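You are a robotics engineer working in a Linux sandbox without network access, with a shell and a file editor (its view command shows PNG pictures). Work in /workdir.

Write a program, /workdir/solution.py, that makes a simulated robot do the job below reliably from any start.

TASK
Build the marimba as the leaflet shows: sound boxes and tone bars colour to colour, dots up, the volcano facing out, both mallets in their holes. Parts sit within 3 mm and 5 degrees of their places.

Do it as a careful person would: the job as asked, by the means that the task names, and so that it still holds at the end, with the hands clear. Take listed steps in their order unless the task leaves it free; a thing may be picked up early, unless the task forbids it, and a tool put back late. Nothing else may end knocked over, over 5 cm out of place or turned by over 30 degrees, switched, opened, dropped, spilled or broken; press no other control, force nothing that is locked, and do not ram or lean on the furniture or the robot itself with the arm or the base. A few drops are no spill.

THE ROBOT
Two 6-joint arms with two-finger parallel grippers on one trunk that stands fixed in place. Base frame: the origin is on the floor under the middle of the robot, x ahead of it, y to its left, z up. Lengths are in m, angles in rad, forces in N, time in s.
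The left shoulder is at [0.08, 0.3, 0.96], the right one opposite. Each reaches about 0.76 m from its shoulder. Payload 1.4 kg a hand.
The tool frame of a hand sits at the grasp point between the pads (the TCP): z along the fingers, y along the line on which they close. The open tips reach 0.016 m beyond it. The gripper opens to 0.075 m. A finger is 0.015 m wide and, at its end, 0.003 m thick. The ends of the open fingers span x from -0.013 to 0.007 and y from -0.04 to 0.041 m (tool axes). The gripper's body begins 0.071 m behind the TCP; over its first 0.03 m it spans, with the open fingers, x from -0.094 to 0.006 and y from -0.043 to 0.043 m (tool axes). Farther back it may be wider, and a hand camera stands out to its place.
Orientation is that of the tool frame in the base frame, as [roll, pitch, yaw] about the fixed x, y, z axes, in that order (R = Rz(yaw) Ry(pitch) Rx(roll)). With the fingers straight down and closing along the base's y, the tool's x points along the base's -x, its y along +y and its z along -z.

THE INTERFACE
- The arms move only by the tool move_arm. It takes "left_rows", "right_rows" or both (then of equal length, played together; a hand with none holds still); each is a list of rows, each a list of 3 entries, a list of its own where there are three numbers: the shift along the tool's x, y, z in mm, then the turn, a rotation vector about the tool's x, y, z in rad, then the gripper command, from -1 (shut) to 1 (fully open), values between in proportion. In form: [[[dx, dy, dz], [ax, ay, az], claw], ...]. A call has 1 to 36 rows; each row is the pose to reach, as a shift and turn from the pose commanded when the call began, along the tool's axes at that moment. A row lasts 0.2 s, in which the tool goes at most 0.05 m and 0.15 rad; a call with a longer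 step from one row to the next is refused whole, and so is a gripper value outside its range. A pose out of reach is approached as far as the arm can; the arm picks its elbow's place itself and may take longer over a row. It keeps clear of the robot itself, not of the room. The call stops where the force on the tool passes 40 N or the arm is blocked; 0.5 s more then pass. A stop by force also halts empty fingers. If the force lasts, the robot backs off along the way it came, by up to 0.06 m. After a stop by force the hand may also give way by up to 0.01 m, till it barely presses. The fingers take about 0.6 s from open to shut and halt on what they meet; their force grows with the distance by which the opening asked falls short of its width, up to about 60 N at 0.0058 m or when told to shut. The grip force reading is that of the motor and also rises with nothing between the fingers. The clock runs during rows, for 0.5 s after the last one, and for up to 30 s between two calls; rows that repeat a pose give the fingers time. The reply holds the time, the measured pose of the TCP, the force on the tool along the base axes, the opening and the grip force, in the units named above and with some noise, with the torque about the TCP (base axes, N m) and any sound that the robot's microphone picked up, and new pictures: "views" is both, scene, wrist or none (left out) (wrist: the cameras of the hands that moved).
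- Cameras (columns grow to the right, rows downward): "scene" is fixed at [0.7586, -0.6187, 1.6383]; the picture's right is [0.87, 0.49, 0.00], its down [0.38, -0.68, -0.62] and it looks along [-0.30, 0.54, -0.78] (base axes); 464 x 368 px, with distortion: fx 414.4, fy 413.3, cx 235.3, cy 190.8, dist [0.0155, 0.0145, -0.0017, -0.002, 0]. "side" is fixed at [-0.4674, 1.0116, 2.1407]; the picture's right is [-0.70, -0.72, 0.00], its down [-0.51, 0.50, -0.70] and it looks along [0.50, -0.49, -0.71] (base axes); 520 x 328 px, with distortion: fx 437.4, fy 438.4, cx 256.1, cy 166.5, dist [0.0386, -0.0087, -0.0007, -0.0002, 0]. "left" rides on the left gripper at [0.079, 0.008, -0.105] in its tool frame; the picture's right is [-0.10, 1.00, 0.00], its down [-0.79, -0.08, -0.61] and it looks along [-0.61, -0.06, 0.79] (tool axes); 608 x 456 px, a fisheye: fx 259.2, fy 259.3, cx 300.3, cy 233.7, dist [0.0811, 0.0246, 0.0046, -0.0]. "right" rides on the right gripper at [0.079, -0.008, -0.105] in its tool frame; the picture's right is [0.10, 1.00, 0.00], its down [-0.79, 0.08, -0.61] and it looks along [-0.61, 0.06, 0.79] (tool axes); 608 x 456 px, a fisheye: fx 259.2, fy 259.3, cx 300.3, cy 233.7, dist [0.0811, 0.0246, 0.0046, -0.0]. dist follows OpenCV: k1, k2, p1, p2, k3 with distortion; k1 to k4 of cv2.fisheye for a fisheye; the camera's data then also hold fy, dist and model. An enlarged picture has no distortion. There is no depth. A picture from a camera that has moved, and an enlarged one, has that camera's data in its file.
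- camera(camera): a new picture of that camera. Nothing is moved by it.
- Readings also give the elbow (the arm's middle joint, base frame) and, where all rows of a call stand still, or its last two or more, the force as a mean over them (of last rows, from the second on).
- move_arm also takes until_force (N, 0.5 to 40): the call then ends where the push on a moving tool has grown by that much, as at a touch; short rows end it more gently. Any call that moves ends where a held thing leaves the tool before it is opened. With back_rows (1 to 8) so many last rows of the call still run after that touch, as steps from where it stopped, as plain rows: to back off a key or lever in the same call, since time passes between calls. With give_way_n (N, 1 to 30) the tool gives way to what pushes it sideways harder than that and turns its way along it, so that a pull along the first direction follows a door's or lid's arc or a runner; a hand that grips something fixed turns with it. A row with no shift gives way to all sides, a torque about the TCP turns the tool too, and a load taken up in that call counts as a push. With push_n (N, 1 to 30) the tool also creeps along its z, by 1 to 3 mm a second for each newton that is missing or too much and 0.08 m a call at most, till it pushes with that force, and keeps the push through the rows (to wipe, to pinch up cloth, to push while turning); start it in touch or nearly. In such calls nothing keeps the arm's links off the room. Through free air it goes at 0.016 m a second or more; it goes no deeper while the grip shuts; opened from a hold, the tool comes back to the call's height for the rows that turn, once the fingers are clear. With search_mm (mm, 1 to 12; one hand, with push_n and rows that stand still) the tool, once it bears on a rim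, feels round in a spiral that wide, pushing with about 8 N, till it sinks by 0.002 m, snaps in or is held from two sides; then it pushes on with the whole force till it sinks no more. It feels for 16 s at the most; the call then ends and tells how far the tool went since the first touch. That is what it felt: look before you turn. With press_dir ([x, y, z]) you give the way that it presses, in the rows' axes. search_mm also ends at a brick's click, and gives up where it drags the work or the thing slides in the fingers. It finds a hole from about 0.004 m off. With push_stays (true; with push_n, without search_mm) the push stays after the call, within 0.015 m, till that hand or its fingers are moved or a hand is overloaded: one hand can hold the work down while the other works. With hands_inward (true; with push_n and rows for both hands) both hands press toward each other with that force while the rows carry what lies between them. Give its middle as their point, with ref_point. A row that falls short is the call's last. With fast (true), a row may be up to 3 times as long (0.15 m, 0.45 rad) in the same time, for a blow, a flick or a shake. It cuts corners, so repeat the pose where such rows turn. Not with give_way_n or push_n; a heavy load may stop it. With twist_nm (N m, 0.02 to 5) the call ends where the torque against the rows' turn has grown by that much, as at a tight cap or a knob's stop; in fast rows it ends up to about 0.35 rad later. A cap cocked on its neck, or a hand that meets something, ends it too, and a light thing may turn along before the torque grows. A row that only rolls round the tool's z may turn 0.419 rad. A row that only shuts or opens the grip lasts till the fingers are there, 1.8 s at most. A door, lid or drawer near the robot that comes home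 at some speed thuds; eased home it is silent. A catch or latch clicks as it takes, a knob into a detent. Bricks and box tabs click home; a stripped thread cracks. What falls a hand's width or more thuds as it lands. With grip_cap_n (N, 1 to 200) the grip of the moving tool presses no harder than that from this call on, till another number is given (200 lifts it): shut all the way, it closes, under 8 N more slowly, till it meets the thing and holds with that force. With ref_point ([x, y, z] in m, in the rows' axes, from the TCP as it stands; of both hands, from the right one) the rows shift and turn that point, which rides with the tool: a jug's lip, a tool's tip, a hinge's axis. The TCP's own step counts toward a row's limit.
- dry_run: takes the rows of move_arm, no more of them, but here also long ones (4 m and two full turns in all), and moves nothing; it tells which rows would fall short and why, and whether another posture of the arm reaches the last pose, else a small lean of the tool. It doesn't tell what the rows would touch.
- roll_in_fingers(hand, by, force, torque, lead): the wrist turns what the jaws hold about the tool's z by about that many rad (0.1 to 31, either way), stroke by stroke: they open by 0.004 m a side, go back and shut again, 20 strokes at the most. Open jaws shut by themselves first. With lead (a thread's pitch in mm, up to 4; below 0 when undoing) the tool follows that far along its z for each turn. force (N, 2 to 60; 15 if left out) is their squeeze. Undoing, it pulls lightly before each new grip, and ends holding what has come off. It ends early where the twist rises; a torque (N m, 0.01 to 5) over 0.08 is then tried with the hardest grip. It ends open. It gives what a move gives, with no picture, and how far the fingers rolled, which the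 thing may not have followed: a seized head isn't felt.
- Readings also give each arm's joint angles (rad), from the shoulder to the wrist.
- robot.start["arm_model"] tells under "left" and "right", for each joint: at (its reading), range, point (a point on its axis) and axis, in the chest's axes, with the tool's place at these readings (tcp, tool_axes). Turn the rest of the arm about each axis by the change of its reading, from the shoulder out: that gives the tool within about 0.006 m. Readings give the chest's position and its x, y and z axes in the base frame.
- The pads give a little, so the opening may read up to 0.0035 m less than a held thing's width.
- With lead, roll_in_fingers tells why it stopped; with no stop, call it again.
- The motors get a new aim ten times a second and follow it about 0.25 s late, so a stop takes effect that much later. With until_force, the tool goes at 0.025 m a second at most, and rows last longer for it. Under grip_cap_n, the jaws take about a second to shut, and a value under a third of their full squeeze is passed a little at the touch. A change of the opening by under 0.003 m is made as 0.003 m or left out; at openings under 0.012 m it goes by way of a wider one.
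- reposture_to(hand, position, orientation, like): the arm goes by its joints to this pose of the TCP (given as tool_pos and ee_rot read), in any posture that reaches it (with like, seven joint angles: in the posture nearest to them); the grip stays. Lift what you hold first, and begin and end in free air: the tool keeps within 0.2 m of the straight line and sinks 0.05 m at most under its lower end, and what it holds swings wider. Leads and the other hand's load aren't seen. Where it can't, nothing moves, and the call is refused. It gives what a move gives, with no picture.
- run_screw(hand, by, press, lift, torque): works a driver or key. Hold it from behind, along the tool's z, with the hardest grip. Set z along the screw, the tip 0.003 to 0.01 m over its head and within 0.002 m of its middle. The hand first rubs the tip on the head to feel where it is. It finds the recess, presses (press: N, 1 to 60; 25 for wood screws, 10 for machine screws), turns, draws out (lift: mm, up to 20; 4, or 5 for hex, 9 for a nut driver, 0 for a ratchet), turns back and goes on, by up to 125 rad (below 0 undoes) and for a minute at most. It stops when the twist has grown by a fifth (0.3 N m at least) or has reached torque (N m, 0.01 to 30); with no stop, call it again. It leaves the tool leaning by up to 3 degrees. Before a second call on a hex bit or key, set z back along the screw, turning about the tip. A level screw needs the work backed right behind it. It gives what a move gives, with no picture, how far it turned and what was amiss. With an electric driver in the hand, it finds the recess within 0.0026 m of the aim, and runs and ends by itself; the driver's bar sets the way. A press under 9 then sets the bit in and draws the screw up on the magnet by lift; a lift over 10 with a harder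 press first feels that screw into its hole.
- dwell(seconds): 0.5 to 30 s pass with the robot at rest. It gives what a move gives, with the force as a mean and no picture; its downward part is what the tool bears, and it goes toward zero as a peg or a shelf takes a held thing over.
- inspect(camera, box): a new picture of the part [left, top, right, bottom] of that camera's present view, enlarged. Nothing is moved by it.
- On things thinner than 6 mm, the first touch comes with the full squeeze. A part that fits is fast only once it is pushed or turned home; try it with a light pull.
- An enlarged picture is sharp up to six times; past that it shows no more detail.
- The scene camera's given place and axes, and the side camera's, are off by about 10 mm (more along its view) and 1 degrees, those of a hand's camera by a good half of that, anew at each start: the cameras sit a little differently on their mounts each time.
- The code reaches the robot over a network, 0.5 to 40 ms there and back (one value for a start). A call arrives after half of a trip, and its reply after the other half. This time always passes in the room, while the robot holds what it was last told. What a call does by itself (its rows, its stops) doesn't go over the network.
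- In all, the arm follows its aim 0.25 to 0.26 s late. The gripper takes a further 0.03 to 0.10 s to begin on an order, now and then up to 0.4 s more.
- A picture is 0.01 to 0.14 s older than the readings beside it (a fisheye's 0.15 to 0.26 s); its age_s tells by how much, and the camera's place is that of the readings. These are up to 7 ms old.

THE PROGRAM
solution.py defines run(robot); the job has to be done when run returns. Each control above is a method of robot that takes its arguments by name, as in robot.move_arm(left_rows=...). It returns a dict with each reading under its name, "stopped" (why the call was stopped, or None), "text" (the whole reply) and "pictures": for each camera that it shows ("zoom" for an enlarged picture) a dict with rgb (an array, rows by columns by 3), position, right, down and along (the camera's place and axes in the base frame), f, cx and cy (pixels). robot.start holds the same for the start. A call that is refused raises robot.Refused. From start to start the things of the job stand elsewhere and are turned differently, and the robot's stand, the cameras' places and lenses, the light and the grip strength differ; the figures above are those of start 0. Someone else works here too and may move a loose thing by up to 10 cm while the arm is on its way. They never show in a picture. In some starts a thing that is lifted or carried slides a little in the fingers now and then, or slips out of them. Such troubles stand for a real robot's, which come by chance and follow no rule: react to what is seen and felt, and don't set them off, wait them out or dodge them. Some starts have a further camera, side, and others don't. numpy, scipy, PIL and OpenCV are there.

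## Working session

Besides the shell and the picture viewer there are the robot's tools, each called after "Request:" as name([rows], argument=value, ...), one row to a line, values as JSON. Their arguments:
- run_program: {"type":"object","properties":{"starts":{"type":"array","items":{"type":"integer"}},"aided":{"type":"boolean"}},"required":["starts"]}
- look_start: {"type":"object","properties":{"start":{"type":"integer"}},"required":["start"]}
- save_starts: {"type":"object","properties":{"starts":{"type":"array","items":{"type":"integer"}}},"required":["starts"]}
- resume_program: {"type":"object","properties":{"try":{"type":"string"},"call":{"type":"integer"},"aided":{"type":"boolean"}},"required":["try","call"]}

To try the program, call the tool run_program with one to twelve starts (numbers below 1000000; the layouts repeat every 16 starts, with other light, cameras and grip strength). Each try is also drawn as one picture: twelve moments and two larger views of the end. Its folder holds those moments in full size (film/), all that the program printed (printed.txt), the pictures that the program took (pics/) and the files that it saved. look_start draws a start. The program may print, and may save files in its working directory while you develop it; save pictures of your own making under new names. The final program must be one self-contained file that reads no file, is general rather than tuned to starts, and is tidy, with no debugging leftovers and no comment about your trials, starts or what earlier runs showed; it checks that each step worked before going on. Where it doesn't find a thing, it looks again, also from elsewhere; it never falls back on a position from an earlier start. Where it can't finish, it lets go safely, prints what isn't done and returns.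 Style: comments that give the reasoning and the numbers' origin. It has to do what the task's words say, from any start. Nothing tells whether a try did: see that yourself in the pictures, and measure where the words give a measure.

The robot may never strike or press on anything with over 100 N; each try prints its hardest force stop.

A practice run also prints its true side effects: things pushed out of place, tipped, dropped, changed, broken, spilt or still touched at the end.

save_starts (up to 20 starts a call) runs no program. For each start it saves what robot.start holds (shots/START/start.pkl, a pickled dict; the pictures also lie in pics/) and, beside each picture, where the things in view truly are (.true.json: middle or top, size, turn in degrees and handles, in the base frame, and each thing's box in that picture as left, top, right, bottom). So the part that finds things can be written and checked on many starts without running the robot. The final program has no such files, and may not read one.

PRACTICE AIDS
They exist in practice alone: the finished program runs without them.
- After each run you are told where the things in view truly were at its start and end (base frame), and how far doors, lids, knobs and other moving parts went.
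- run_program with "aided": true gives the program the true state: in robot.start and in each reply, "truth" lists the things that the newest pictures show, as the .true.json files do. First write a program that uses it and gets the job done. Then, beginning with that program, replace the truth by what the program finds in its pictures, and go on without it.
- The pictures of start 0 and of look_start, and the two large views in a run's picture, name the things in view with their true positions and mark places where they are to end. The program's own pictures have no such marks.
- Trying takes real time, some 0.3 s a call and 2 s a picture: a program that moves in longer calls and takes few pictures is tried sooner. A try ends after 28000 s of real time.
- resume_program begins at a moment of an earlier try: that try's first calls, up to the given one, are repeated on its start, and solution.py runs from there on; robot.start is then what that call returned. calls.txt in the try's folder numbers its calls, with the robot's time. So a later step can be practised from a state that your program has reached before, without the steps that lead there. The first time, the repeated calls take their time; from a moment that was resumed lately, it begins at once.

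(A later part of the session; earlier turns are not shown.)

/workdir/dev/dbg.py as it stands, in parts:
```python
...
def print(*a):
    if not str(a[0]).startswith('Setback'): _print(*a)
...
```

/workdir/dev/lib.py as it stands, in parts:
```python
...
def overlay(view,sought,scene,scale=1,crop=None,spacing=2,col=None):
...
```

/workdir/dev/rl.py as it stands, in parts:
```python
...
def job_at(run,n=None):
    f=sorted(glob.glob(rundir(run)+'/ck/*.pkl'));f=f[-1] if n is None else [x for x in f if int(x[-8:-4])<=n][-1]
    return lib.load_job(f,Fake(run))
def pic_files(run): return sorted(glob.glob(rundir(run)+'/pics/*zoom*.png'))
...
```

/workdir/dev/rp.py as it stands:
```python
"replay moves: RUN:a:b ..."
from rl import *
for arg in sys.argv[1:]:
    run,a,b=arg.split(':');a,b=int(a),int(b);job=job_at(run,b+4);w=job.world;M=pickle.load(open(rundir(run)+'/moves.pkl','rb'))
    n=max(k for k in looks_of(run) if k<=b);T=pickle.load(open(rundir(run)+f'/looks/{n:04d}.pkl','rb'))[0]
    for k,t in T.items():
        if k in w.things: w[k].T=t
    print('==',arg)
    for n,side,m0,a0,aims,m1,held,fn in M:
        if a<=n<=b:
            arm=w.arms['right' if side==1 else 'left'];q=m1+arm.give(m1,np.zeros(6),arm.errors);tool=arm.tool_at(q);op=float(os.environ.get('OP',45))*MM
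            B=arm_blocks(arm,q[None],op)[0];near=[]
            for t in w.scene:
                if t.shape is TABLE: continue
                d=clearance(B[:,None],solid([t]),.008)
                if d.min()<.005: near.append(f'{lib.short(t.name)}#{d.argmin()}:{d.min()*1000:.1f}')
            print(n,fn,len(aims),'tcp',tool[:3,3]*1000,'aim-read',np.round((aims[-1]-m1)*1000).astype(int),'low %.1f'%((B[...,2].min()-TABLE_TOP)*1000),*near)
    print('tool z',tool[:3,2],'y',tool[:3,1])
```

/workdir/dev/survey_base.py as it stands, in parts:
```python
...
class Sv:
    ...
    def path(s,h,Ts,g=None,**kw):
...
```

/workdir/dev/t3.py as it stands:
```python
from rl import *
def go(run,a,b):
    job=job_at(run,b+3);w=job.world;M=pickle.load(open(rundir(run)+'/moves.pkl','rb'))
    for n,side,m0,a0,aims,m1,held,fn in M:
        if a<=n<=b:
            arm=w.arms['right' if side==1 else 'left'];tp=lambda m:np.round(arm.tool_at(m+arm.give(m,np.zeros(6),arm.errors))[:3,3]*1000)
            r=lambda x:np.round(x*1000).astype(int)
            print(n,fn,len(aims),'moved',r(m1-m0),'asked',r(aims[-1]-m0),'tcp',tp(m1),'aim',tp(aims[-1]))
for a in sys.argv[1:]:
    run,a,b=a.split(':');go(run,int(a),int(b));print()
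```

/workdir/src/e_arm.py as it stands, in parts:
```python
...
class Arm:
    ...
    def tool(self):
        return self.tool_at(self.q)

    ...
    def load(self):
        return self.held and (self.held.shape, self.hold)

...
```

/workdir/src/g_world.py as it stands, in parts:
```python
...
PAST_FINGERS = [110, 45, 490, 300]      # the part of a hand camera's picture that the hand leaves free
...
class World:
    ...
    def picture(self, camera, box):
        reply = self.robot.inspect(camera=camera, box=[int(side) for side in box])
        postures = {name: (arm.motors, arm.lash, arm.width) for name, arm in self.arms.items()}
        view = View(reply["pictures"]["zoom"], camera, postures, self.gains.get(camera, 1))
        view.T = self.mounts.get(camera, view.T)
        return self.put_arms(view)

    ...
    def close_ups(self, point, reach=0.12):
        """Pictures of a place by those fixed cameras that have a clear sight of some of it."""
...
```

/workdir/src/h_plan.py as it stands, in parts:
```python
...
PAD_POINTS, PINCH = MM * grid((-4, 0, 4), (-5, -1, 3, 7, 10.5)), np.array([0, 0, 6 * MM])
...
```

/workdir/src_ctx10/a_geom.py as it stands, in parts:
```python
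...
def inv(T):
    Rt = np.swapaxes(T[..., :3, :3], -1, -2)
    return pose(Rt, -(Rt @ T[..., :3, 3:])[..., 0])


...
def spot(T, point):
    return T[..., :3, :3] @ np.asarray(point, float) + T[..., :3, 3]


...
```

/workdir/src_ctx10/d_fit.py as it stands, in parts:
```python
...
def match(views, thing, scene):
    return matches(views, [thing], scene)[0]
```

View /workdir/v/s.png

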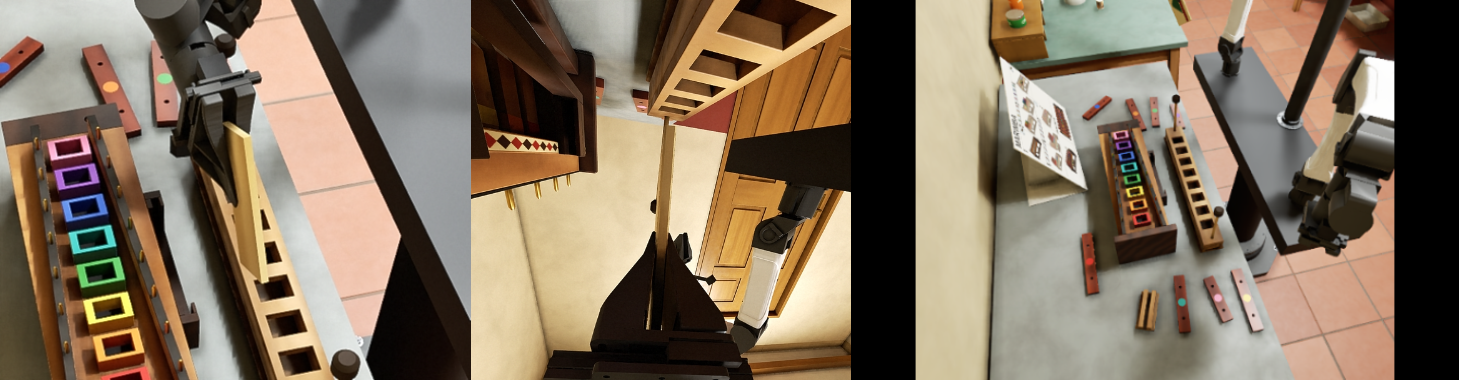

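```bash
cd /workdir; export OMP_NUM_THREADS=1; cat > dev/u4.py <<'E'
from rl import *
run='020_start35';job=job_at(run,594);w=job.world;arm=w.arms['right'];t=arm.held
f=pic_files(run)
import json
last=f[-16:];print([(os.path.basename(x),json.load(open(x[:-4]+'.json')).get('camera')) for x in last][:4])
w.robot.queue=[last[2],last[3]]
views=[w.picture('right',PAST_FINGERS)]+w.close_ups(arm.tool[:3,3],.2) if 0 else [w.picture('right',PAST_FINGERS),w.picture('side',PAST_FINGERS)]
print(w.mounts.keys(),[match([v],t,w.scene) for v in views], spot(inv(arm.hold),PINCH)*1000,t.shape.low,t.shape.high)
cv2.imwrite('/workdir/v/s.png',np.hstack([overlay(v,[t,w['frame']]+v.riders[:2],w.scene+v.riders+v.others,scale=600/v.size[1],spacing=4)[:600] for v in views]))
E
python dev/u4.py; cat src/d_fit.py | sed -n 1,306p
```

```text
[('637_zoom.png', None), ('638_zoom.png', None), ('640_zoom.png', None), ('641_zoom.png', None)]
dict_keys(['scene', 'side']) [(np.float64(0.31616498580449554), np.float64(54.0)), (np.float64(0.0715460475278183), np.float64(48.0))] [  0.59  -0.08 -18.94] [-0.08 -0.   -0.03] [0.08 0.   0.03]
# ======================================================================================
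# Pictures, and fitting shapes to the edges in them
# ======================================================================================

# Shadows and gloss change lightness far more than hue, so lightness counts less in an edge.
LAB_WEIGHTS = np.array([0.6, 1.0, 1.0], np.float32)


def to_lab(rgb):
    return cv2.cvtColor(np.asarray(rgb, np.float32) / 255, cv2.COLOR_RGB2Lab) * LAB_WEIGHTS


def round_off(rgb):
    """How the cameras bend bright values toward white."""
    return rgb * 1.03 / (1 + (rgb / 255) ** 3.6) ** (1 / 3.6)


PAINT_LAB = to_lab(round_off(np.array([list(PAINTS.values())])))[0]


def colour_codes(rgb):
    """A cell number for each colour: fine in hue and saturation, coarse in lightness."""
    red, green, blue = np.moveaxis(np.asarray(rgb, np.float32), -1, 0)
    total = red + green + blue + 30
    cells = [(red - green) / total * 56 + 24, (green - blue) / total * 56 + 30, np.log(total / 30) * 4.9]
    return np.ravel_multi_index([cell.astype(int) for cell in cells], CODE_CELLS, "clip").astype(np.uint16)


def colour_odds():
    """For each colour code and paint, the log of how much likelier the colour is on that paint than
    on any. Paints are tried under many lights: dim light is warm, having bounced off wood, and
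    gloss adds white. A twentieth of all pixels are taken to show something else altogether."""
    rng, count = np.random.default_rng(0), 60000
    dimming = rng.normal(-0.05, 0.17, (count, 1)) + rng.exponential(0.45, (count, 1)) * (rng.random((count, 1)) < 0.64)
    warmth = np.maximum(dimming, 0) * rng.random((count, 1)) + rng.normal(0, 0.04, (count, 1))
    light = np.exp(-dimming - warmth * [-0.17, 0.19, 0.8] + rng.normal(0, 0.012, (count, 3)))
    gloss = rng.exponential(np.where(rng.random((count, 1)) < 0.34, 47, 5))
    vividness, noise = rng.normal(1, 0.055, (count, 1)), rng.normal(0, 1.2, (count, 3)) - rng.exponential(6, (count, 1))
    shares = []
    for paint in PAINTS.values():
        rgb = round_off(np.hypot(paint * light, gloss * np.exp(-dimming / 2)))
        rgb = rgb * vividness + rgb.mean(1, keepdims=True) * (1 - vividness) + noise
        cells = np.bincount(colour_codes(np.maximum(rgb, 0)), minlength=np.prod(CODE_CELLS)).reshape(CODE_CELLS)
        shares.append(gaussian_filter(cells / count, 0.6).ravel())
    shares = np.transpose(shares)
    odds = np.log(0.95 * shares / (shares.mean(1, keepdims=True) + 2e-6) + 0.05)
    odds[:, PAINT["unknown"]] = 0.5
    return odds.astype(np.float32)


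CODE_CELLS = (64, 56, 17)
ODDS = colour_odds()


class View:
    """An enlarged (so undistorted) picture with its camera's pose T: x right, y down, z along."""

    CELL = 4        # pixels to a cell of the chart

    def __init__(self, picture, camera="", postures=None, gains=(1, 1, 1)):
        self.raw, self.f, self.camera, self.postures = picture["rgb"], picture["f"], camera, postures
        self.centre = np.array([picture["cx"], picture["cy"]], float)
        self.size = np.array(self.raw.shape[1::-1])
        self.T, self.layers = camera_pose(picture), {}
        self.riders, self.others = [], []           # the robot's links: those that carry the camera, and the rest
        self.balance(gains)

    def balance(self, gains):
        rgb = cv2.GaussianBlur(np.minimum(self.raw * np.float32(gains), 255), (0, 0), 0.7)
        self.lab, self.codes = to_lab(rgb), colour_codes(rgb)

    @property
    def eye(self):
        return self.T[:3, 3]

    def project(self, points):
        """Pixels and depths of points in the base frame."""
        local = (points - self.eye) @ self.T[:3, :3]
        return local[..., :2] / np.maximum(local[..., 2:], 1e-3) * self.f + self.centre, local[..., 2]

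    def rays(self, pixels):
        flat = (pixels - self.centre) / self.f
        return unit(np.concatenate([flat, np.ones_like(flat[..., :1])], -1)) @ self.T[:3, :3].T

    def holds(self, pixels, border=3):
        return ((pixels > border) & (pixels < self.size - 1 - border)).all(-1)

    def slope(self, level):
        """Colour gradients of the picture at 1 / 2**level of its size."""
        small = self.lab
        for _ in range(level):
            small = cv2.pyrDown(small)
        return [cv2.Sobel(small, -1, dx, 1 - dx, scale=1 / 8) for dx in (1, 0)]

    def chart(self, scene):
        """The distance and the paint that a scene puts in each cell of the picture."""
        columns, rows = (np.arange(0, side, self.CELL) + (self.CELL - 1) / 2 for side in self.size)
        depth, paint = np.full((len(rows), len(columns)), 9.0), np.full((len(rows), len(columns)), PAINT["unknown"])
        for thing in scene + self.riders + self.others:
            seen_as = inv(self.T) @ thing.T
            if thing not in self.layers or np.abs(self.layers[thing][0] - seen_as).max() > 0.002:
                outline, ahead = self.project(carry(thing.T, thing.shape.hull))
                low, high = (outline.min(0), outline.max(0)) if ahead.min() > 0.01 else ((0, 0), self.size * (ahead.max() > 0))
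                window = tuple(slice(*np.searchsorted(axis, (low[k], high[k]))) for k, axis in ((1, rows), (0, columns)))
                pixels = np.stack(np.meshgrid(columns[window[1]], rows[window[0]]), -1)
                far, _, colour, _ = trace(self.eye, self.rays(pixels.reshape(-1, 2)), [thing])
                self.layers[thing] = seen_as, window, far.astype(np.float32), colour.astype(np.uint8)
            _, window, far, colour = self.layers[thing]
            nearer = far.reshape(depth[window].shape) < depth[window]
            depth[window][nearer], paint[window][nearer] = far[nearer.ravel()], colour[nearer.ravel()]
        return depth, paint


def camera_pose(picture):
    axes = np.array([picture["right"], picture["down"], picture["along"]]).T
    return pose(rexp(rlog(axes)), picture["position"])


def lookup(image, pixels, smooth=True):
    """Values of an image at an array (n, m, 2) of pixels."""
    return cv2.remap(image, np.ascontiguousarray(pixels, np.float32), None,
                     cv2.INTER_LINEAR if smooth else cv2.INTER_NEAREST, borderMode=cv2.BORDER_REPLICATE)


class Edges:
    """The points on the edges of `sought` that a view should show, with the colour step
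    expected across each. `scene` is everything that can hide them or lie behind them."""

    def __init__(self, view, sought, scene, spacing=4.0, most=900):
        self.view, scene = view, scene + view.riders + view.others
        found = [self.candidates(thing, scene.index(thing), spacing, most) for thing in sought]
        points, ways, owner, index = (np.concatenate(column) for column in zip(*found))
        pixels, depth = view.project(points)
        tangent = unit(view.project(points + 0.1 * MM * ways)[0] - pixels)
        across = tangent[:, ::-1] * [-1, 1]
        # A ray a little to each side tells whether the edge is in sight and what it divides.
        sides = [trace(view.eye, view.rays(pixels + step * across), scene) for step in (-0.9, 0.9)]
        (d0, o0, p0, n0), (d1, o1, p1, n1) = sides
        distance = norm(points - view.eye)
        slack = 1 * MM + 5 * distance / view.f
        jump = np.abs(d0 - d1) > 2 * slack
        keep = ((np.abs(np.minimum(d0, d1) - distance) < slack) & ((o0 == owner) | (o1 == owner))
                & ((p0 != p1) | jump | ((n0 * n1).sum(1) < 0.8)))
        step = PAINT_LAB[p1] - PAINT_LAB[p0]
        plain = (norm(step) < 12) | (p0 == PAINT["unknown"]) | (p1 == PAINT["unknown"])
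        self.points, self.pixels, self.across = points[keep], pixels[keep], across[keep]
        self.depth, self.owner, self.index = depth[keep], owner[keep], index[keep]
        self.step, self.plain = unit(step[keep]).astype(np.float32), plain[keep]
        self.scene = scene

    def candidates(self, thing, owner, spacing, most):
        shape, view = thing.shape, self.view
        sight = spot(inv(thing.T), view.eye) - shape.edge_points
        facing = np.einsum("nfc,nc->nf", shape.edge_faces, sight) > 0
        shown = np.where(shape.edge_soft, facing[:, 0] != facing[:, 1], facing.any(1))
        points = carry(thing.T, shape.edge_points)
        pixels, depth = view.project(points)
        length = EDGE_STEP * view.f / np.maximum(depth, 0.01) * norm(np.cross(shape.edge_ways, unit(sight)))
        rank = np.arange(len(points)) / max(len(points), 1) * spacing / np.maximum(length, 1e-6)
        index = np.nonzero(shown & (rank < 1) & (depth > 0.03) & view.holds(pixels))[0]
        index = index[np.argsort(rank[index])[:most]]
        return points[index], shape.edge_ways[index] @ thing.T[:3, :3].T, np.full(len(index), owner), index

    def __len__(self):
        return len(self.points)

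    def motion(self, freedoms):
        """Pixels moved by each point for a unit of each freedom: (n, 2, 6 * len(freedoms))."""
        view = self.view
        flat = (self.pixels - view.centre) / view.f
        axes = view.T[:3, :3].T
        pull = (axes[:2] - flat[:, :, None] * axes[2]) * (view.f / self.depth)[:, None, None]
        columns = []
        for freedom in freedoms:
            moves = np.array([thing in freedom.members for thing in self.scene], float)[self.owner]
            moves -= view in freedom.members
            twist = np.concatenate([pull, np.cross((self.points - freedom.centre)[:, None], pull)], 2)
            columns.append(moves[:, None, None] * twist @ freedom.basis)
        return np.concatenate(columns, 2)

    def strength(self, slope, chosen=slice(None)):
        """The part of colour slopes (n, m, 3) across the edges that is of the expected kind."""
        size = np.sqrt(np.einsum("nmc,nmc->nm", slope, slope)) + 1e-3
        along = np.maximum(np.einsum("nmc,nc->nm", slope, self.step[chosen]), 0)
        return np.where(self.plain[chosen, None], 0.6 * size, along * along / size)

    def seek(self, reach):
        """The peaks of strength within `reach` pixels: offsets (n, m) and heights from 0 to 1."""
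        steps = np.arange(-reach - 2, reach + 3.0)
        line = self.pixels[:, None] + steps[:, None] * self.across[:, None]
        beside = self.across[:, None, ::-1] * [-1.2, 1.2]
        colours = sum(lookup(self.view.lab, line + k * beside) for k in (-1, 0, 1)) / 3
        strength = self.strength((colours[:, 2:] - colours[:, :-2]) / 2)
        before, middle, after = strength[:, :-2], strength[:, 1:-1], strength[:, 2:]
        peak = (middle > before) & (middle >= after) & (middle > 0.8)
        offsets = steps[2:-2] + (before - after) / np.minimum(2 * (before + after - 2 * middle), -1e-6) * peak
        return offsets, peak * middle / (middle + 3)

    def agreement(self):
        """For each point, from 0 to 1, how surely the picture has its edge just there."""
        if not len(self):
            return np.zeros(0)
        offsets, heights = self.seek(3)
        width = np.maximum(1.3, 0.6 * MM * self.view.f / self.depth)[:, None]
        return (np.minimum(2 * heights, 1) * np.exp(-0.5 * (offsets / width) ** 2)).max(1)


class Freedom:
    """Things and views that may move together, by about `shifts` and `turns` along the axes of `pivot`."""

    def __init__(self, members, pivot, shifts=0, turns=0):
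        self.members = list(members) + [link for member in members for link in getattr(member, "riders", [])]
        self.centre, self.moved = pivot[:3, 3].copy(), np.zeros(6)
        self.basis = np.zeros((6, 6))
        self.basis[:3, :3], self.basis[3:, 3:] = pivot[:3, :3] * shifts, pivot[:3, :3] * turns

    def move(self, amount):
        twist = self.basis @ amount
        change = shift(self.centre + twist[:3]) @ pose(rexp(twist[3:])) @ shift(-self.centre)
        for member in self.members:
            member.T = change @ member.T
        self.centre, self.moved = self.centre + twist[:3], self.moved + amount


def apply_moves(freedoms, amounts):
    for freedom, amount in zip(freedoms, amounts.reshape(-1, 6)):
        freedom.move(amount)


def fit_roughly(views, sought, scene, freedoms, tries=500, rounds=7):
    """Cross-entropy search through the freedoms' range, on ever finer copies of the pictures."""
    sets = []
    for view in views:
        edges = Edges(view, sought, scene, spacing=5, most=2400 // len(sought) + 100)
        chosen = np.lexsort((np.random.default_rng(0).random(len(edges)), edges.plain))[:max(400 // len(views), 150)]
        if len(chosen) > 5:
            sets.append((edges, chosen, edges.motion(freedoms)[chosen].astype(np.float32)))
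    if not sets:
        return
    rng = np.random.default_rng(1)
    moved = np.concatenate([freedom.moved for freedom in freedoms])
    mean, spread = np.zeros(len(moved)), np.eye(len(moved)) * 1.3
    for _ in range(rounds):
        trials = mean + rng.standard_normal((tries, len(mean))) @ spread.T
        trials[0] = mean
        score, count, finest = 0, 0, True
        for edges, chosen, motion in sets:
            scatter = np.sqrt(((motion @ spread) ** 2).sum((1, 2)).mean())
            level = int(np.clip(np.log2(scatter / 2.5 + 1e-6), 0, 3))
            finest &= scatter < 2
            pixels = edges.pixels[chosen, None] + np.swapaxes(motion @ trials.T.astype(np.float32), 1, 2)
            across = edges.across[chosen].astype(np.float32)
            slope = sum(lookup(image, pixels / 2 ** level, False) * across[:, k, None, None]
                        for k, image in enumerate(edges.view.slope(level)))
            strength = edges.strength(slope, chosen)
            score, count = score + (strength / (strength + 3)).sum(0), count + len(chosen)
        best = trials[np.argsort(0.002 * ((trials + moved) ** 2).sum(1) - score / count)[:tries // 12]]
        mean = best.mean(0)
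        spread = np.linalg.cholesky(np.cov(best.T) + 0.15 * spread @ spread.T + 1e-9 * np.eye(len(mean)))
        if finest:
            break
    apply_moves(freedoms, mean)


def fit_finely(views, sought, scene, freedoms, reaches=(6, 3), most=700):
    """Robust least squares on the nearest fitting edges. Gives the covariance of the freedoms."""
    size = 6 * len(freedoms)
    information = np.eye(size)
    for reach in reaches:
        sets = [edges for edges in (Edges(view, sought, scene, most=most) for view in views) if len(edges)]
        if not sets:
            break
        slope = np.vstack([np.einsum("nc,nck->nk", e.across, e.motion(freedoms)) for e in sets])
        offsets, heights = (np.vstack(column) for column in zip(*[e.seek(reach) for e in sets]))
        # Neighbouring points err alike, so each counts as a reading good to 2 px or 1 mm.
        trust = np.concatenate([np.where(e.plain, 0.6, 1) / (4 + (MM * e.view.f / e.depth) ** 2 / 2) for e in sets])
        moved, amounts = np.concatenate([freedom.moved for freedom in freedoms]), np.zeros(size)
        for width in np.geomspace(reach / 1.5, max(reach / 4, 0.9), 6):
            misses = offsets - (slope @ amounts)[:, None]
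            weights = heights * np.exp(-0.5 * (misses / width) ** 2)
            pick = np.arange(len(misses)), weights.argmax(1)
            weighted = slope * (weights[pick] * trust)[:, None]
            information = weighted.T @ slope + np.eye(size)
            amounts = np.linalg.solve(information, weighted.T @ offsets[pick] - moved)
        apply_moves(freedoms, amounts)
    return np.linalg.inv(information)


def fit(views, sought, scene, freedoms):
    fit_roughly(views, sought, scene, freedoms)
    return fit_finely(views, sought, scene, freedoms)


def matches(views, things, scene):
    """For each thing, how well its clear edges agree with the pictures (0 to 1), and how many are in sight."""
    sums = np.zeros((len(things), 2))
    for edges in (Edges(view, things, scene) for view in views):
        agreement = edges.agreement()
        for k, thing in enumerate(things):
            own = (edges.owner == edges.scene.index(thing)) & ~edges.plain
            sums[k] += agreement[own].sum(), own.sum()
    return [(total / (count + 3), count) for total, count in sums]


def match(views, thing, scene):
    return matches(views, [thing], scene)[0]
```

View /workdir/v/s.png

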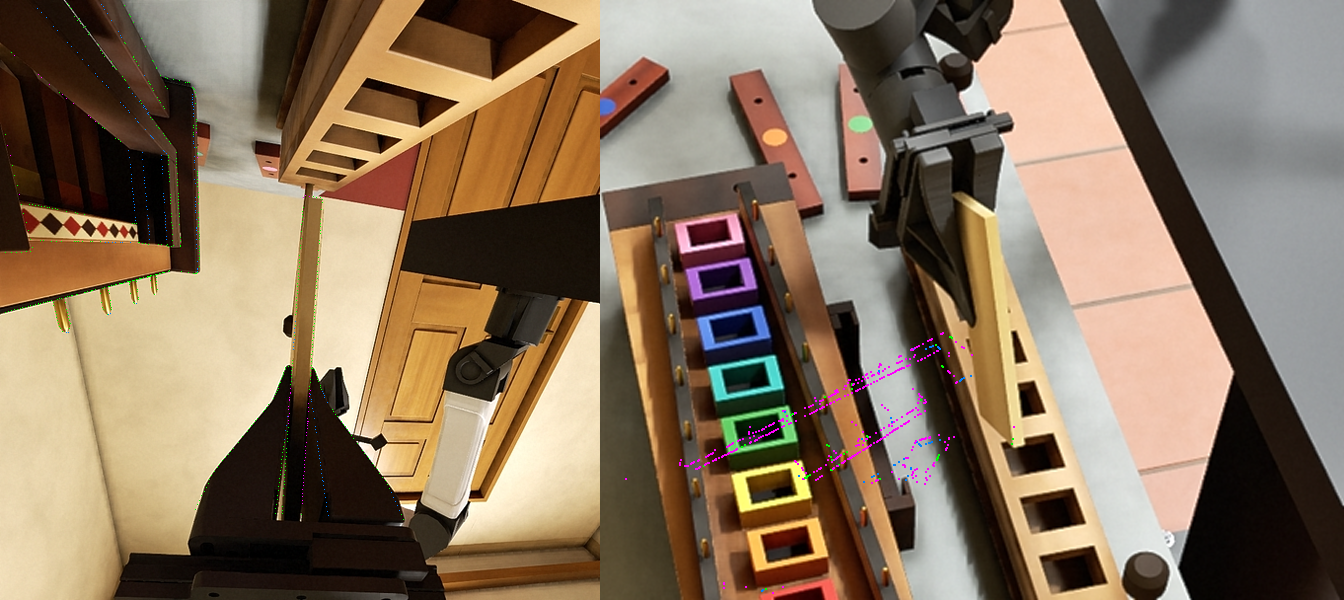

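```bash
cd /workdir; export OMP_NUM_THREADS=1; sed -i "s/w.picture('side',PAST/w.picture('scene',PAST/; s/^last=f\[-16:\].*/last=f[-16:]/; s/queue=\[last\[2\],last\[3\]\]/queue=[last[2],last[1]]/" dev/u4.py; python dev/u4.py; ls runs/020_start35/pics | grep png | tail -26 | tr '\n' ' '; tail -32 runs/020_start35/calls.txt | cut -c1-110 | head -12
```

```text
dict_keys(['scene', 'side']) [(np.float64(0.31616498580449554), np.float64(54.0)), (np.float64(0.5166833632666892), np.float64(61.0))] [  0.59  -0.08 -18.94] [-0.08 -0.   -0.03] [0.08 0.   0.03]
608_zoom.png 609_zoom.png 612_zoom.png 613_zoom.png 614_zoom.png 618_zoom.png 624_zoom.png 626_zoom.png 628_zoom.png 635_zoom.png 637_zoom.png 638_zoom.png 640_zoom.png 641_zoom.png 643_zoom.png 644_zoom.png 646_zoom.png 647_zoom.png 649_zoom.png 650_zoom.png 652_zoom.png 653_zoom.png 655_zoom.png 656_zoom.png 658_zoom.png 659_zoom.png 582 911.3 s move_arm
583 912.5 s move_arm
584 913.4 s move_arm
585 914.3 s move_arm
586 916.4 s move_arm
587 921.1 s move_arm
588 921.1 s inspect
589 922.5 s move_arm
590 922.5 s inspect
591 922.5 s inspect
592 924.0 s move_arm
593 924.0 s inspect
```

View /workdir/v/s.png

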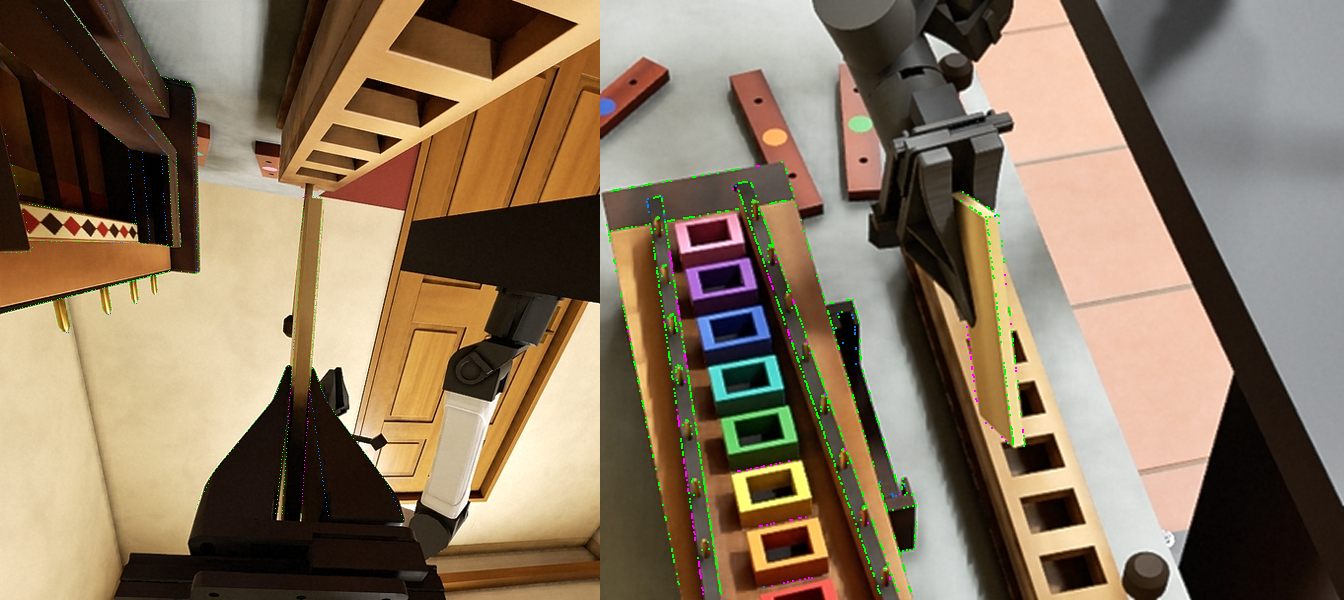

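```bash
cd /workdir; export OMP_NUM_THREADS=1; awk -F'[][ ]' '$2>=1108' runs/020_start47/log.txt | grep -v "doubt\|END" | cut -c1-170 | head -50; python dev/rp.py 020_start47:1112:1124 | cut -c1-170; cat src/c_models.py | sed -n 60,148p
```

```text
[1111 t1775 r3676] look r 3 eye [ 0.   0.  -0.2  0.1  0.1  0.1] frame 0.63/490 0.2; purpleB 0.00/43; greenb 0.33/130; blueb 0.43/266; yellowb 0.45/59; firstM 0.91/99 1.4;
[1111 t1775 r3676] put first mallet [-0.6  1.   0.4] 0.9deg
[1111 t1775 r3678] DO | secondM R0.8
[1114 t1792 r3695] look r 1 eye [ 0.1 -0.3 -0.4 -1.2  0.5 -0.1] frame 0.05/85 0.1; redB 0.01/86; secondM 0.30/9 0.3 SUS {'frame'}
[1117 t1796 r3700] reached second mallet miss 1.3 room 5.0 open 20 off(tool) [ 1.1 -0.3 -0.3] q [1.23, 0.89, 1.67, -0.76, 1.87, 0.1]
[1118 t1797 r3701] closed 6.5/8.0
[1120 t1801 r3706] afresh right False
[1120 t1801 r3706] SETBACK the right arm was stopped: stopped in row 9 (right hand): the arm was blocked; the commanded pose is now the measured one
[1123 t1805 r3712] afresh right False
[1123 t1805 r3712] SETBACK the right arm was stopped: stopped in row 8 (right hand): the arm was blocked; the commanded pose is now the measured one
[1131 t1828 r3764] afresh left False
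[1133 t1830 r3769] look l 1 eye [ 0.  -0.1 -0.2 -0.6  0.6 -0.2] rack 0.00/68 0.0; greenb 0.00/171; blueb 0.04/114; purpleb 0.02/102; yellowb 0.02/116; pinkb 0.00/35; redb
[1135 t1832 r3776] look l 1 eye [-0.1  0.1 -0.1  0.3  0.6  0.1] blueB 0.00/27; yellowB 0.00/29; greenb 0.01/173; blueb 0.02/182; purpleb 0.01/148; yellowb 0.00/172; pinkb
[1138 t1841 r3795] look l 1 eye [-0.   0.1 -0.3  1.4  1.6  0.6] greenb 0.02/91; blueb 0.12/80; purpleb 0.04/81; yellowb 0.01/89; firstM 0.12/60; pinkb 0.04/73; panel 0.00
[1138 t1841 r3796] reviewed ['frame'] near missing []
[1138 t1841 r3798] DO p1.7
[1141 t1853 r3825] look r 1 eye [-0.4  0.2 -0.   1.7  3.2 -0.1] frame 0.61/186 2.3; pinkB 0.24/58; secondM 0.51/50 0.5; pinkb 0.34/90 SUS {'rack'}
[1145 t1855 r3836] look r 3 eye [ 0.2 -0.4 -0.1 -0.7  0.1 -2.4] frame 0.61/375 0.9; pinkB 0.28/51; greenb 0.40/121; blueb 0.49/103; firstM 0.48/152; secondM 0.61/127 1.1;
[1148 t1860 r3852] lined miss 3.8 moved 1.2
[1152 t1865 r3875] look r 2 eye [-0.1  0.1 -0.4 -0.4  0.9 -0.1] frame 0.22/308 0.6; pinkB 0.00/71; blueb 0.37/70; purpleb 0.48/59; firstM 0.47/128; secondM 0.66/118 0.3; 
[1152 t1865 r3875] lowered [-25.2  24.1  78.2] zmax 78.4
[1156 t1868 r3892] look r 3 eye [ 0.3 -0.4  0.1 -0.1  0.3 -2.3] frame 0.65/396 0.2; pinkB 0.23/49; greenb 0.38/123; blueb 0.40/93; firstM 0.41/171; secondM 0.60/145 0.3; 
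[1159 t1873 r3900] lined miss 0.9 moved 0.6
[1163 t1878 r3920] look r 2 eye [ 0.5 -0.8  0.1 -1.1 -1.5 -3.3] frame 0.28/242 0.4; pinkB 0.00/37; blueb 0.36/76; firstM 0.41/115; secondM 0.64/98 0.2; pinkb 0.49/92; tea
[1163 t1878 r3920] lowered [-0.5  0.3 45.7] zmax 45.8
[1167 t1881 r3937] look r 3 eye [ 0.3  0.1  0.4  0.6 -0.8 -1.1] frame 0.51/346 0.4; pinkB 0.29/67; greenb 0.39/120; blueb 0.44/139; yellowb 0.44/37; secondM 0.67/131 0.2;
[1170 t1886 r3947] lined miss 1.0 moved 1.9
[1173 t1886 r3953] look r 3 eye [ 0.6 -0.4  0.2 -0.6 -1.7 -2.3] frame 0.57/347 0.4; pinkB 0.34/67; greenb 0.40/121; blueb 0.45/137; yellowb 0.47/37; secondM 0.65/129 0.2;
[1175 t1890 r3960] lined miss 0.3 moved 1.2
[1179 t1894 r3980] look r 2 eye [-0.5  0.4 -0.4  0.2  2.1  1.9] frame 0.13/295 0.5; pinkB 0.00/56; blueb 0.36/76; firstM 0.16/104; secondM 0.33/98 0.5; pinkb 0.46/99 SUS 
[1179 t1894 r3980] SETBACK the frame isn't where it should be
[1188 t1917 r4036] look l 1 eye [ 0.4  0.1 -0.5  2.7  0.8 -0.8] redB 0.22/31; greenb 0.35/128; blueb 0.29/60; yellowb 0.28/198; panel 0.47/65; redb 0.32/166; orangeb 0.35
[1190 t1920 r4042] look l 1 eye [ 0.1  0.6  0.2  2.8 -1.   0.9] greenb 0.04/73; blueb 0.15/87; yellowb 0.26/59; redb 0.28/44; orangeb 0.45/57; tealb 0.20/74 SUS {'frame',
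[1193 t1928 r4061] look l 1 eye [ 0.1  0.1 -0.2  1.6 -3.6 -2.1] greenb 0.46/58; blueb 0.41/57; purpleb 0.37/54; yellowb 0.37/56; pinkb 0.40/59; redb 0.25/60; orangeb 0.35
[1193 t1928 r4064] reviewed ['frame', 'rack'] near missing []
[1193 t1928 r4065] DO p2.9
[1196 t1942 r4096] look r 1 eye [ 0.1  0.   0.1  0.1 -0.2 -0.1] frame 0.49/277 2.3; secondM 0.71/83 0.2; pinkb 0.30/108 
[1200 t1945 r4104] look r 3 eye [ 0.2  0.   0.5  1.4 -1.9 -0.9] frame 0.46/480 4.9; greenb 0.25/109; blueb 0.29/87; firstM 0.33/113; secondM 0.83/246 1.5; tealb 0.38/128 
[1203 t1949 r4114] lined miss 0.6 moved 76.5
[1206 t1949 r4118] look r 3 eye [ 0.  -0.   0.1  0.3 -0.2 -0.3] frame 0.58/232 0.2; blueb 0.24/115; firstM 0.31/121; secondM 0.88/189 0.2 
[1209 t1954 r4125] lined miss 1.1 moved 2.9
[1212 t1954 r4129] look r 3 eye [ 0.1 -0.2  0.3  0.3 -0.8 -1. ] frame 0.67/225 0.2; blueb 0.30/139; firstM 0.38/121; secondM 0.87/184 0.1 
[1214 t1957 r4133] lined miss 0.3 moved 1.4
[1217 t1961 r4147] afresh right True
[1217 t1961 r4147] SETBACK the right arm was stopped: stopped in row 13 (right hand): the force on the tool passed its limit at 40 N (the readings are from after the stop
[1219 t1962 r4151] afresh right True
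[1219 t1962 r4152] DO H
[1221 t1965 r4162] afresh right True
[1223 t1966 r4165] afresh right True
[1223 t1966 r4165] SETBACK the right arm was stopped: out of reach
== 020_start47:1112:1124
1113 follow 40 tcp [316.57 260.92 864.36] aim-read [ 12  29 -17  18  24 -11] low 45.2
1115 settle 3 tcp [314.89 260.62 861.31] aim-read [  2   1  -1  23 -17  13] low 43.8
1116 follow 7 tcp [333.51 283.53 857.96] aim-read [-10  31 -22  22 -14 -14] low 38.9
1117 settle 3 tcp [335.17 282.24 855.61] aim-read [ -7   2   0  20 -15  12] low 38.1
1118 grip 2 tcp [335.34 282.2  855.82] aim-read [-1  0  1  0 -3  2] low 38.3
1120 follow 9 tcp [330.03 276.59 882.5 ] aim-read [ 11 -71 -36  -4  29 -31] low 73.0
1121 grip 2 tcp [329.93 276.56 882.13] aim-read [ 0  0  0  0  0 -3] low 72.6
1123 follow 8 tcp [326.15 269.04 885.36] aim-read [  1 -68 -41   3   2 -26] low 84.5
1124 grip 2 tcp [326.15 268.96 885.17] aim-read [ 0  0  0  0  0 -2] low 84.3
tool z [ 0.59  0.74 -0.34] y [-0.78  0.63  0.01]


def rack_shape():
    pieces = [(cuboid((-240, 240), (-36, 36), (0, 6)), "wood")]
    pieces += slotted((-240, 240), (np.arange(8) - 3.5) * 50, 15.8, 19.9, (39, 49))
    for s in (-1, 1):
        pieces += [(cuboid((-240, 240), (s * 19.9, s * 30), (6, 49)), "wood"), disc(s * 222, 0, 49, 4.9, "hole")]
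    return Shape(pieces, [pieces[0][0], cuboid((-240, 240), (-30, 30), (0, 49))])


def bar_shape(k):
    """The origin is in the middle, the dot on the +z side."""
    half = bar_length(k) / 2
    holes = [disc(0, s * rail_y(slot_x(k)), z, 3.5, "hole") for s in (-1, 1) for z in (6, -6.1)]
    return Shape([(cuboid((-15, 15), (-half, half), (-6, 6)), "bar"), disc(0, 0, 6, 10.7, COLOURS[k])] + holes)


def box_shape(k):
    """The origin is in the middle, the collar and the mouth at the +z end."""
    top, colour = box_length(k) / 2, COLOURS[k]
    collar = frustum((15, 23, top - 20), (15, 23, top))
    body = frustum((2.3, 3.3, -top), (14, 18.4, 20 - top), (14, 18.4, top - 20))
    band, mouth = frustum((14.1, 18.5, top - 48), (14.1, 18.5, top - 36)), frustum((10.6, 14.8, top), (10.6, 14.8, top + 0.1))
    return Shape([(collar, colour), (body, "wood"), (band, colour), (mouth, "hole")], [collar, body[4:], body[:8]])


def panel_pieces(middle=0):
    """The picture is on the -y side; middle is the height of the panel's middle."""
    def painted(outline, paint, style=""):
        return [(x, y, z + middle) for x, z in outline for y in (-4.1, -4)], paint, style

    return [(cuboid((-80, 80), (-4, 4), (middle - 31, middle + 31)), "cream"),
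            painted(grid((-78, 78), (-24, -14.5)), "maroon"),
            painted([(-46.5, -11.5), (-12, 20.5), (-2.5, 20.5), (31.5, -11.5)], "pine"),
            painted([(7.5, -11.5), (28.5, 8), (49.5, -11.5)], "pine"),
            painted(lathe(41, 17.5, [(6, 0)])[:, :2], "red", "round")]


def stand_pieces():
    return [(cuboid((-49.5, 49.5), ys, zs), "wood")
            for ys, zs in (((-25, 25), (0, 6)), ((-17.3, -4.8), (6, 24.6)), ((4.8, 17.3), (6, 24.6)))]


def mallet_shape():
    """The origin is at the foot of the stick."""
    head = lathe(0, 0, [(8.5, 172), (12.8, 177), (12.8, 191), (7.5, 196)], 16)
    return Shape([(lathe(0, 0, [(3.9, 0), (3.9, 172)]), "stick", "round"), (head, "head", "round")],
                 [cuboid((-4, 4), (-4, 4), (0, 172)), cuboid((-12.5, 12.5), (-12.5, 12.5), (172, 196))])


def finger_shape(side):
    """Cross-sections (xs, ys, z) in the tool's frame with the jaws shut. What the hand's camera
    can't see of a finger, its broad root, is only in the blocks, and so is some reserve."""
    def wedges(sections):
        rings = [grid(xs, ys, (z,)) * [1, side, 1] for xs, ys, z in sections]
        return [np.vstack(pair) for pair in zip(rings, rings[1:])]

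    seen = wedges([((-4.6, 6), (-0.5, 3), FINGER_TIP), ((-28.7, 6), (0.9, 6.9), -12), ((-62, 6), (3, 23), -51),
                   ((-62, 6), (3.7, 25), -64)])
    blocks = wedges([((-5, 6.5), (0, 3.2), FINGER_TIP + 0.5), ((-30, 6.5), (0, 7.2), -12), ((-50, 6.5), (1, 16), -33),
                     ((-97, 6.5), (2, 23), -48), ((-97, 6.5), (3, 27), -66)])
    return Shape([(piece, "robot") for piece in seen], blocks)


def link_shape(*cuboids):
    return Shape([(cuboid(*spans), "robot", "mute") for spans in cuboids])


def seat(x, y, z):
    return shift(MM * np.array([x, y, z], float))


FRAME, RACK = frame_shape(), rack_shape()
BARS, BOXES = [bar_shape(k) for k in range(8)], [box_shape(k) for k in range(8)]
PANEL, MALLET = Shape(panel_pieces(), [panel_pieces()[0][0]]), mallet_shape()
STAND, STANDING_PANEL, IN_STAND = Shape(stand_pieces()), Shape(stand_pieces() + panel_pieces(41)), seat(0, 0, 41)
LEAFLET = Shape([([(x, y + dy, z) for x in (-210, 210) for y, z in ((0, 0), (149, 265)) for dy in (0, 2)], "paper")],
                [[(x, y, z) for x in (-210, 210) for z, ys in ((0, (-1, 180)), (265, (148, 180))) for y in ys]])
TABLE = Shape([(cuboid((0, 720), (-800, 800), (-30, 0)), "table", "mute")])
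FINGERS = [finger_shape(side) for side in (-1, 1)]
# The hand is its plate, its round motor (two crossed blocks), the camera and the camera's stalk.
HAND = link_shape(((-94, 6), (-43, 43), (-87, -64)), ((-73, -15), (-18, 18), (-200, -87)),
                  ((-62, -26), (-29, 29), (-200, -87)), ((-85, -72), (-17, 17), (-109, -87)),
                  ((73, 101), (-22, 22), (-133, -103)), ((-15, 73), (-8, 8), (-124, -112)))
WRIST = link_shape(((-30, 30), (-36, 36), (44, 104)), ((30, 100), (-28, 28), (-28, 28)), ((0, 70), (-32, 32), (20, 74)))
FOREARM_LINK = link_shape(((-34, 34), (-38, 38), (-34, 34)), ((-90, -30), (-28, 28), (0, 230)))
UPPER_LINK = link_shape(((-30, 30), (-36, 36), (125, 264)))
TRUNK = link_shape(((-81, 162), (-433, 433), (805, 858)), ((-80, -20), (-30, 30), (858, 1500)),
                   ((12, 123), (247, 353), (858, 995)), ((12, 123), (-353, -247), (858, 995)))
```

```bash
cd /workdir; export OMP_NUM_THREADS=1; python dev/rl.py 020_start47 1111 1114 1133 H330; awk -F'[][ ]' '$2>=1108 && $2<=1114' runs/020_start47/log.txt | cut -c1-400; grep -n "^111[0-9]" runs/020_start47/calls.txt; ls runs/020_start47/film
```

```text
[1111 t1775 r3676] look r 3 eye [ 0.   0.  -0.2  0.1  0.1  0.1] frame 0.63/490 0.2; purpleB 0.00/43; greenb 0.33/130; blueb 0.43/266; yellowb 0.45/59; firstM 0.91/99 1.4; tealb 0.26/139 
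[1111 t1775 r3676] put first mallet [-0.6  1.   0.4] 0.9deg
[1111 t1775 r3678] DO | secondM R0.8
[1114 t1792 r3695] doubt frame 0.05/85 colour 0.42
[1114 t1792 r3695] look r 1 eye [ 0.1 -0.3 -0.4 -1.2  0.5 -0.1] frame 0.05/85 0.1; redB 0.01/86; secondM 0.30/9 0.3 SUS {'frame'}
1110:1110 1775.1 s inspect
1111:1111 1775.1 s inspect
1112:1112 1786.5 s move_arm
1113:1113 1791.8 s move_arm
1114:1114 1791.8 s inspect
1115:1115 1793.2 s move_arm
1116:1116 1795.2 s move_arm
1117:1117 1796.3 s move_arm
1118:1118 1797.2 s move_arm
1119:1119 1800.0 s move_arm
00_0s.png
01_48s.png
02_128s.png
03_181s.png
04_269s.png
05_423s.png
06_679s.png
07_948s.png
08_1246s.png
09_1455s.png
10_1701s.png
11_1971s.png
```

View /workdir/v/s.png

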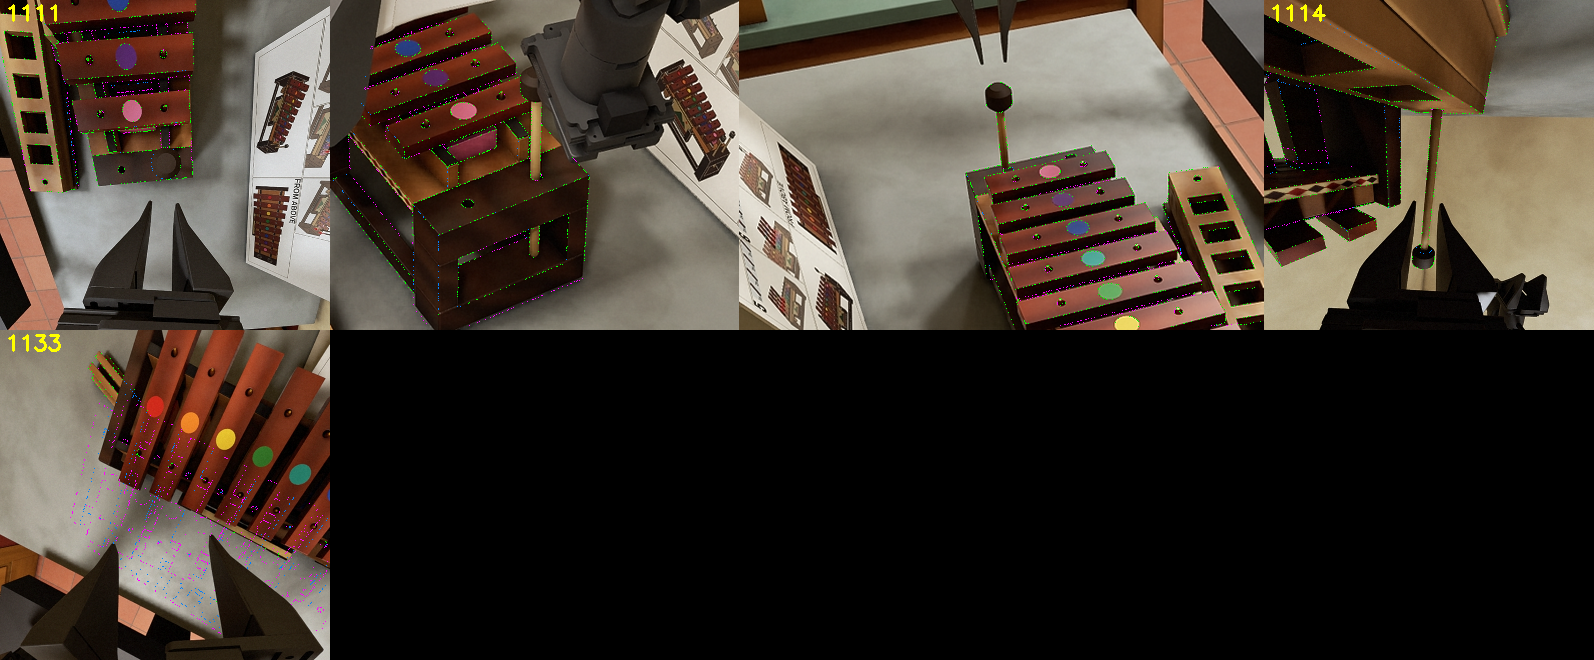

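```bash
cd /workdir; export OMP_NUM_THREADS=1; python dev/rl.py 020_start47 1114 1141 H640; python dev/t3.py 020_start47:1112:1128 | cut -c1-200
```

```text
1113 follow 40 moved [ 1223   306   538 -2160   686 -1693] asked [ 1235   335   521 -2142   710 -1704] tcp [317. 261. 864.] aim [314. 261. 850.]
1115 settle 3 moved [ -2  -1   1  15 -14  12] asked [  0   0   0  38 -30  25] tcp [315. 261. 861.] aim [310. 261. 856.]
1116 follow 7 moved [ -16   91 -154   48   -2  -14] asked [ -26  122 -177   70  -16  -28] tcp [334. 284. 858.] aim [338. 283. 843.]
1117 settle 3 moved [ -9  -2   0  15 -19  11] asked [-15   0   0  35 -34  23] tcp [335. 282. 856.] aim [336. 280. 850.]
1118 grip 2 moved [ 1  0 -1  0  3 -2] asked [0 0 0 0 0 0] tcp [335. 282. 856.] aim [335. 282. 856.]
1120 follow 9 moved [   5 -101   -8  175    6    7] asked [  16 -172  -44  171   35  -24] tcp [330. 277. 883.] aim [332. 287. 942.]
1121 grip 2 moved [0 0 0 0 0 3] asked [0 0 0 0 0 0] tcp [330. 277. 882.] aim [330. 277. 883.]
1123 follow 8 moved [ -1 -41  -9 122  -2  26] asked [   0 -109  -51  125    0    0] tcp [326. 269. 885.] aim [330. 280. 943.]
1124 grip 2 moved [0 0 0 0 0 2] asked [0 0 0 0 0 0] tcp [326. 269. 885.] aim [326. 269. 885.]
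1125 follow 7 moved [ -1 -29 -18 106  -1  16] asked [  0 -94 -53 113   0   0] tcp [324. 262. 888.] aim [327. 272. 941.]
1127 follow 42 moved [-2132  -807   -36  1768  -309  -164] asked [-2139  -830   -19  1789  -324  -174] tcp [ 232. -487. 1054.] aim [ 226. -479. 1054.]
```

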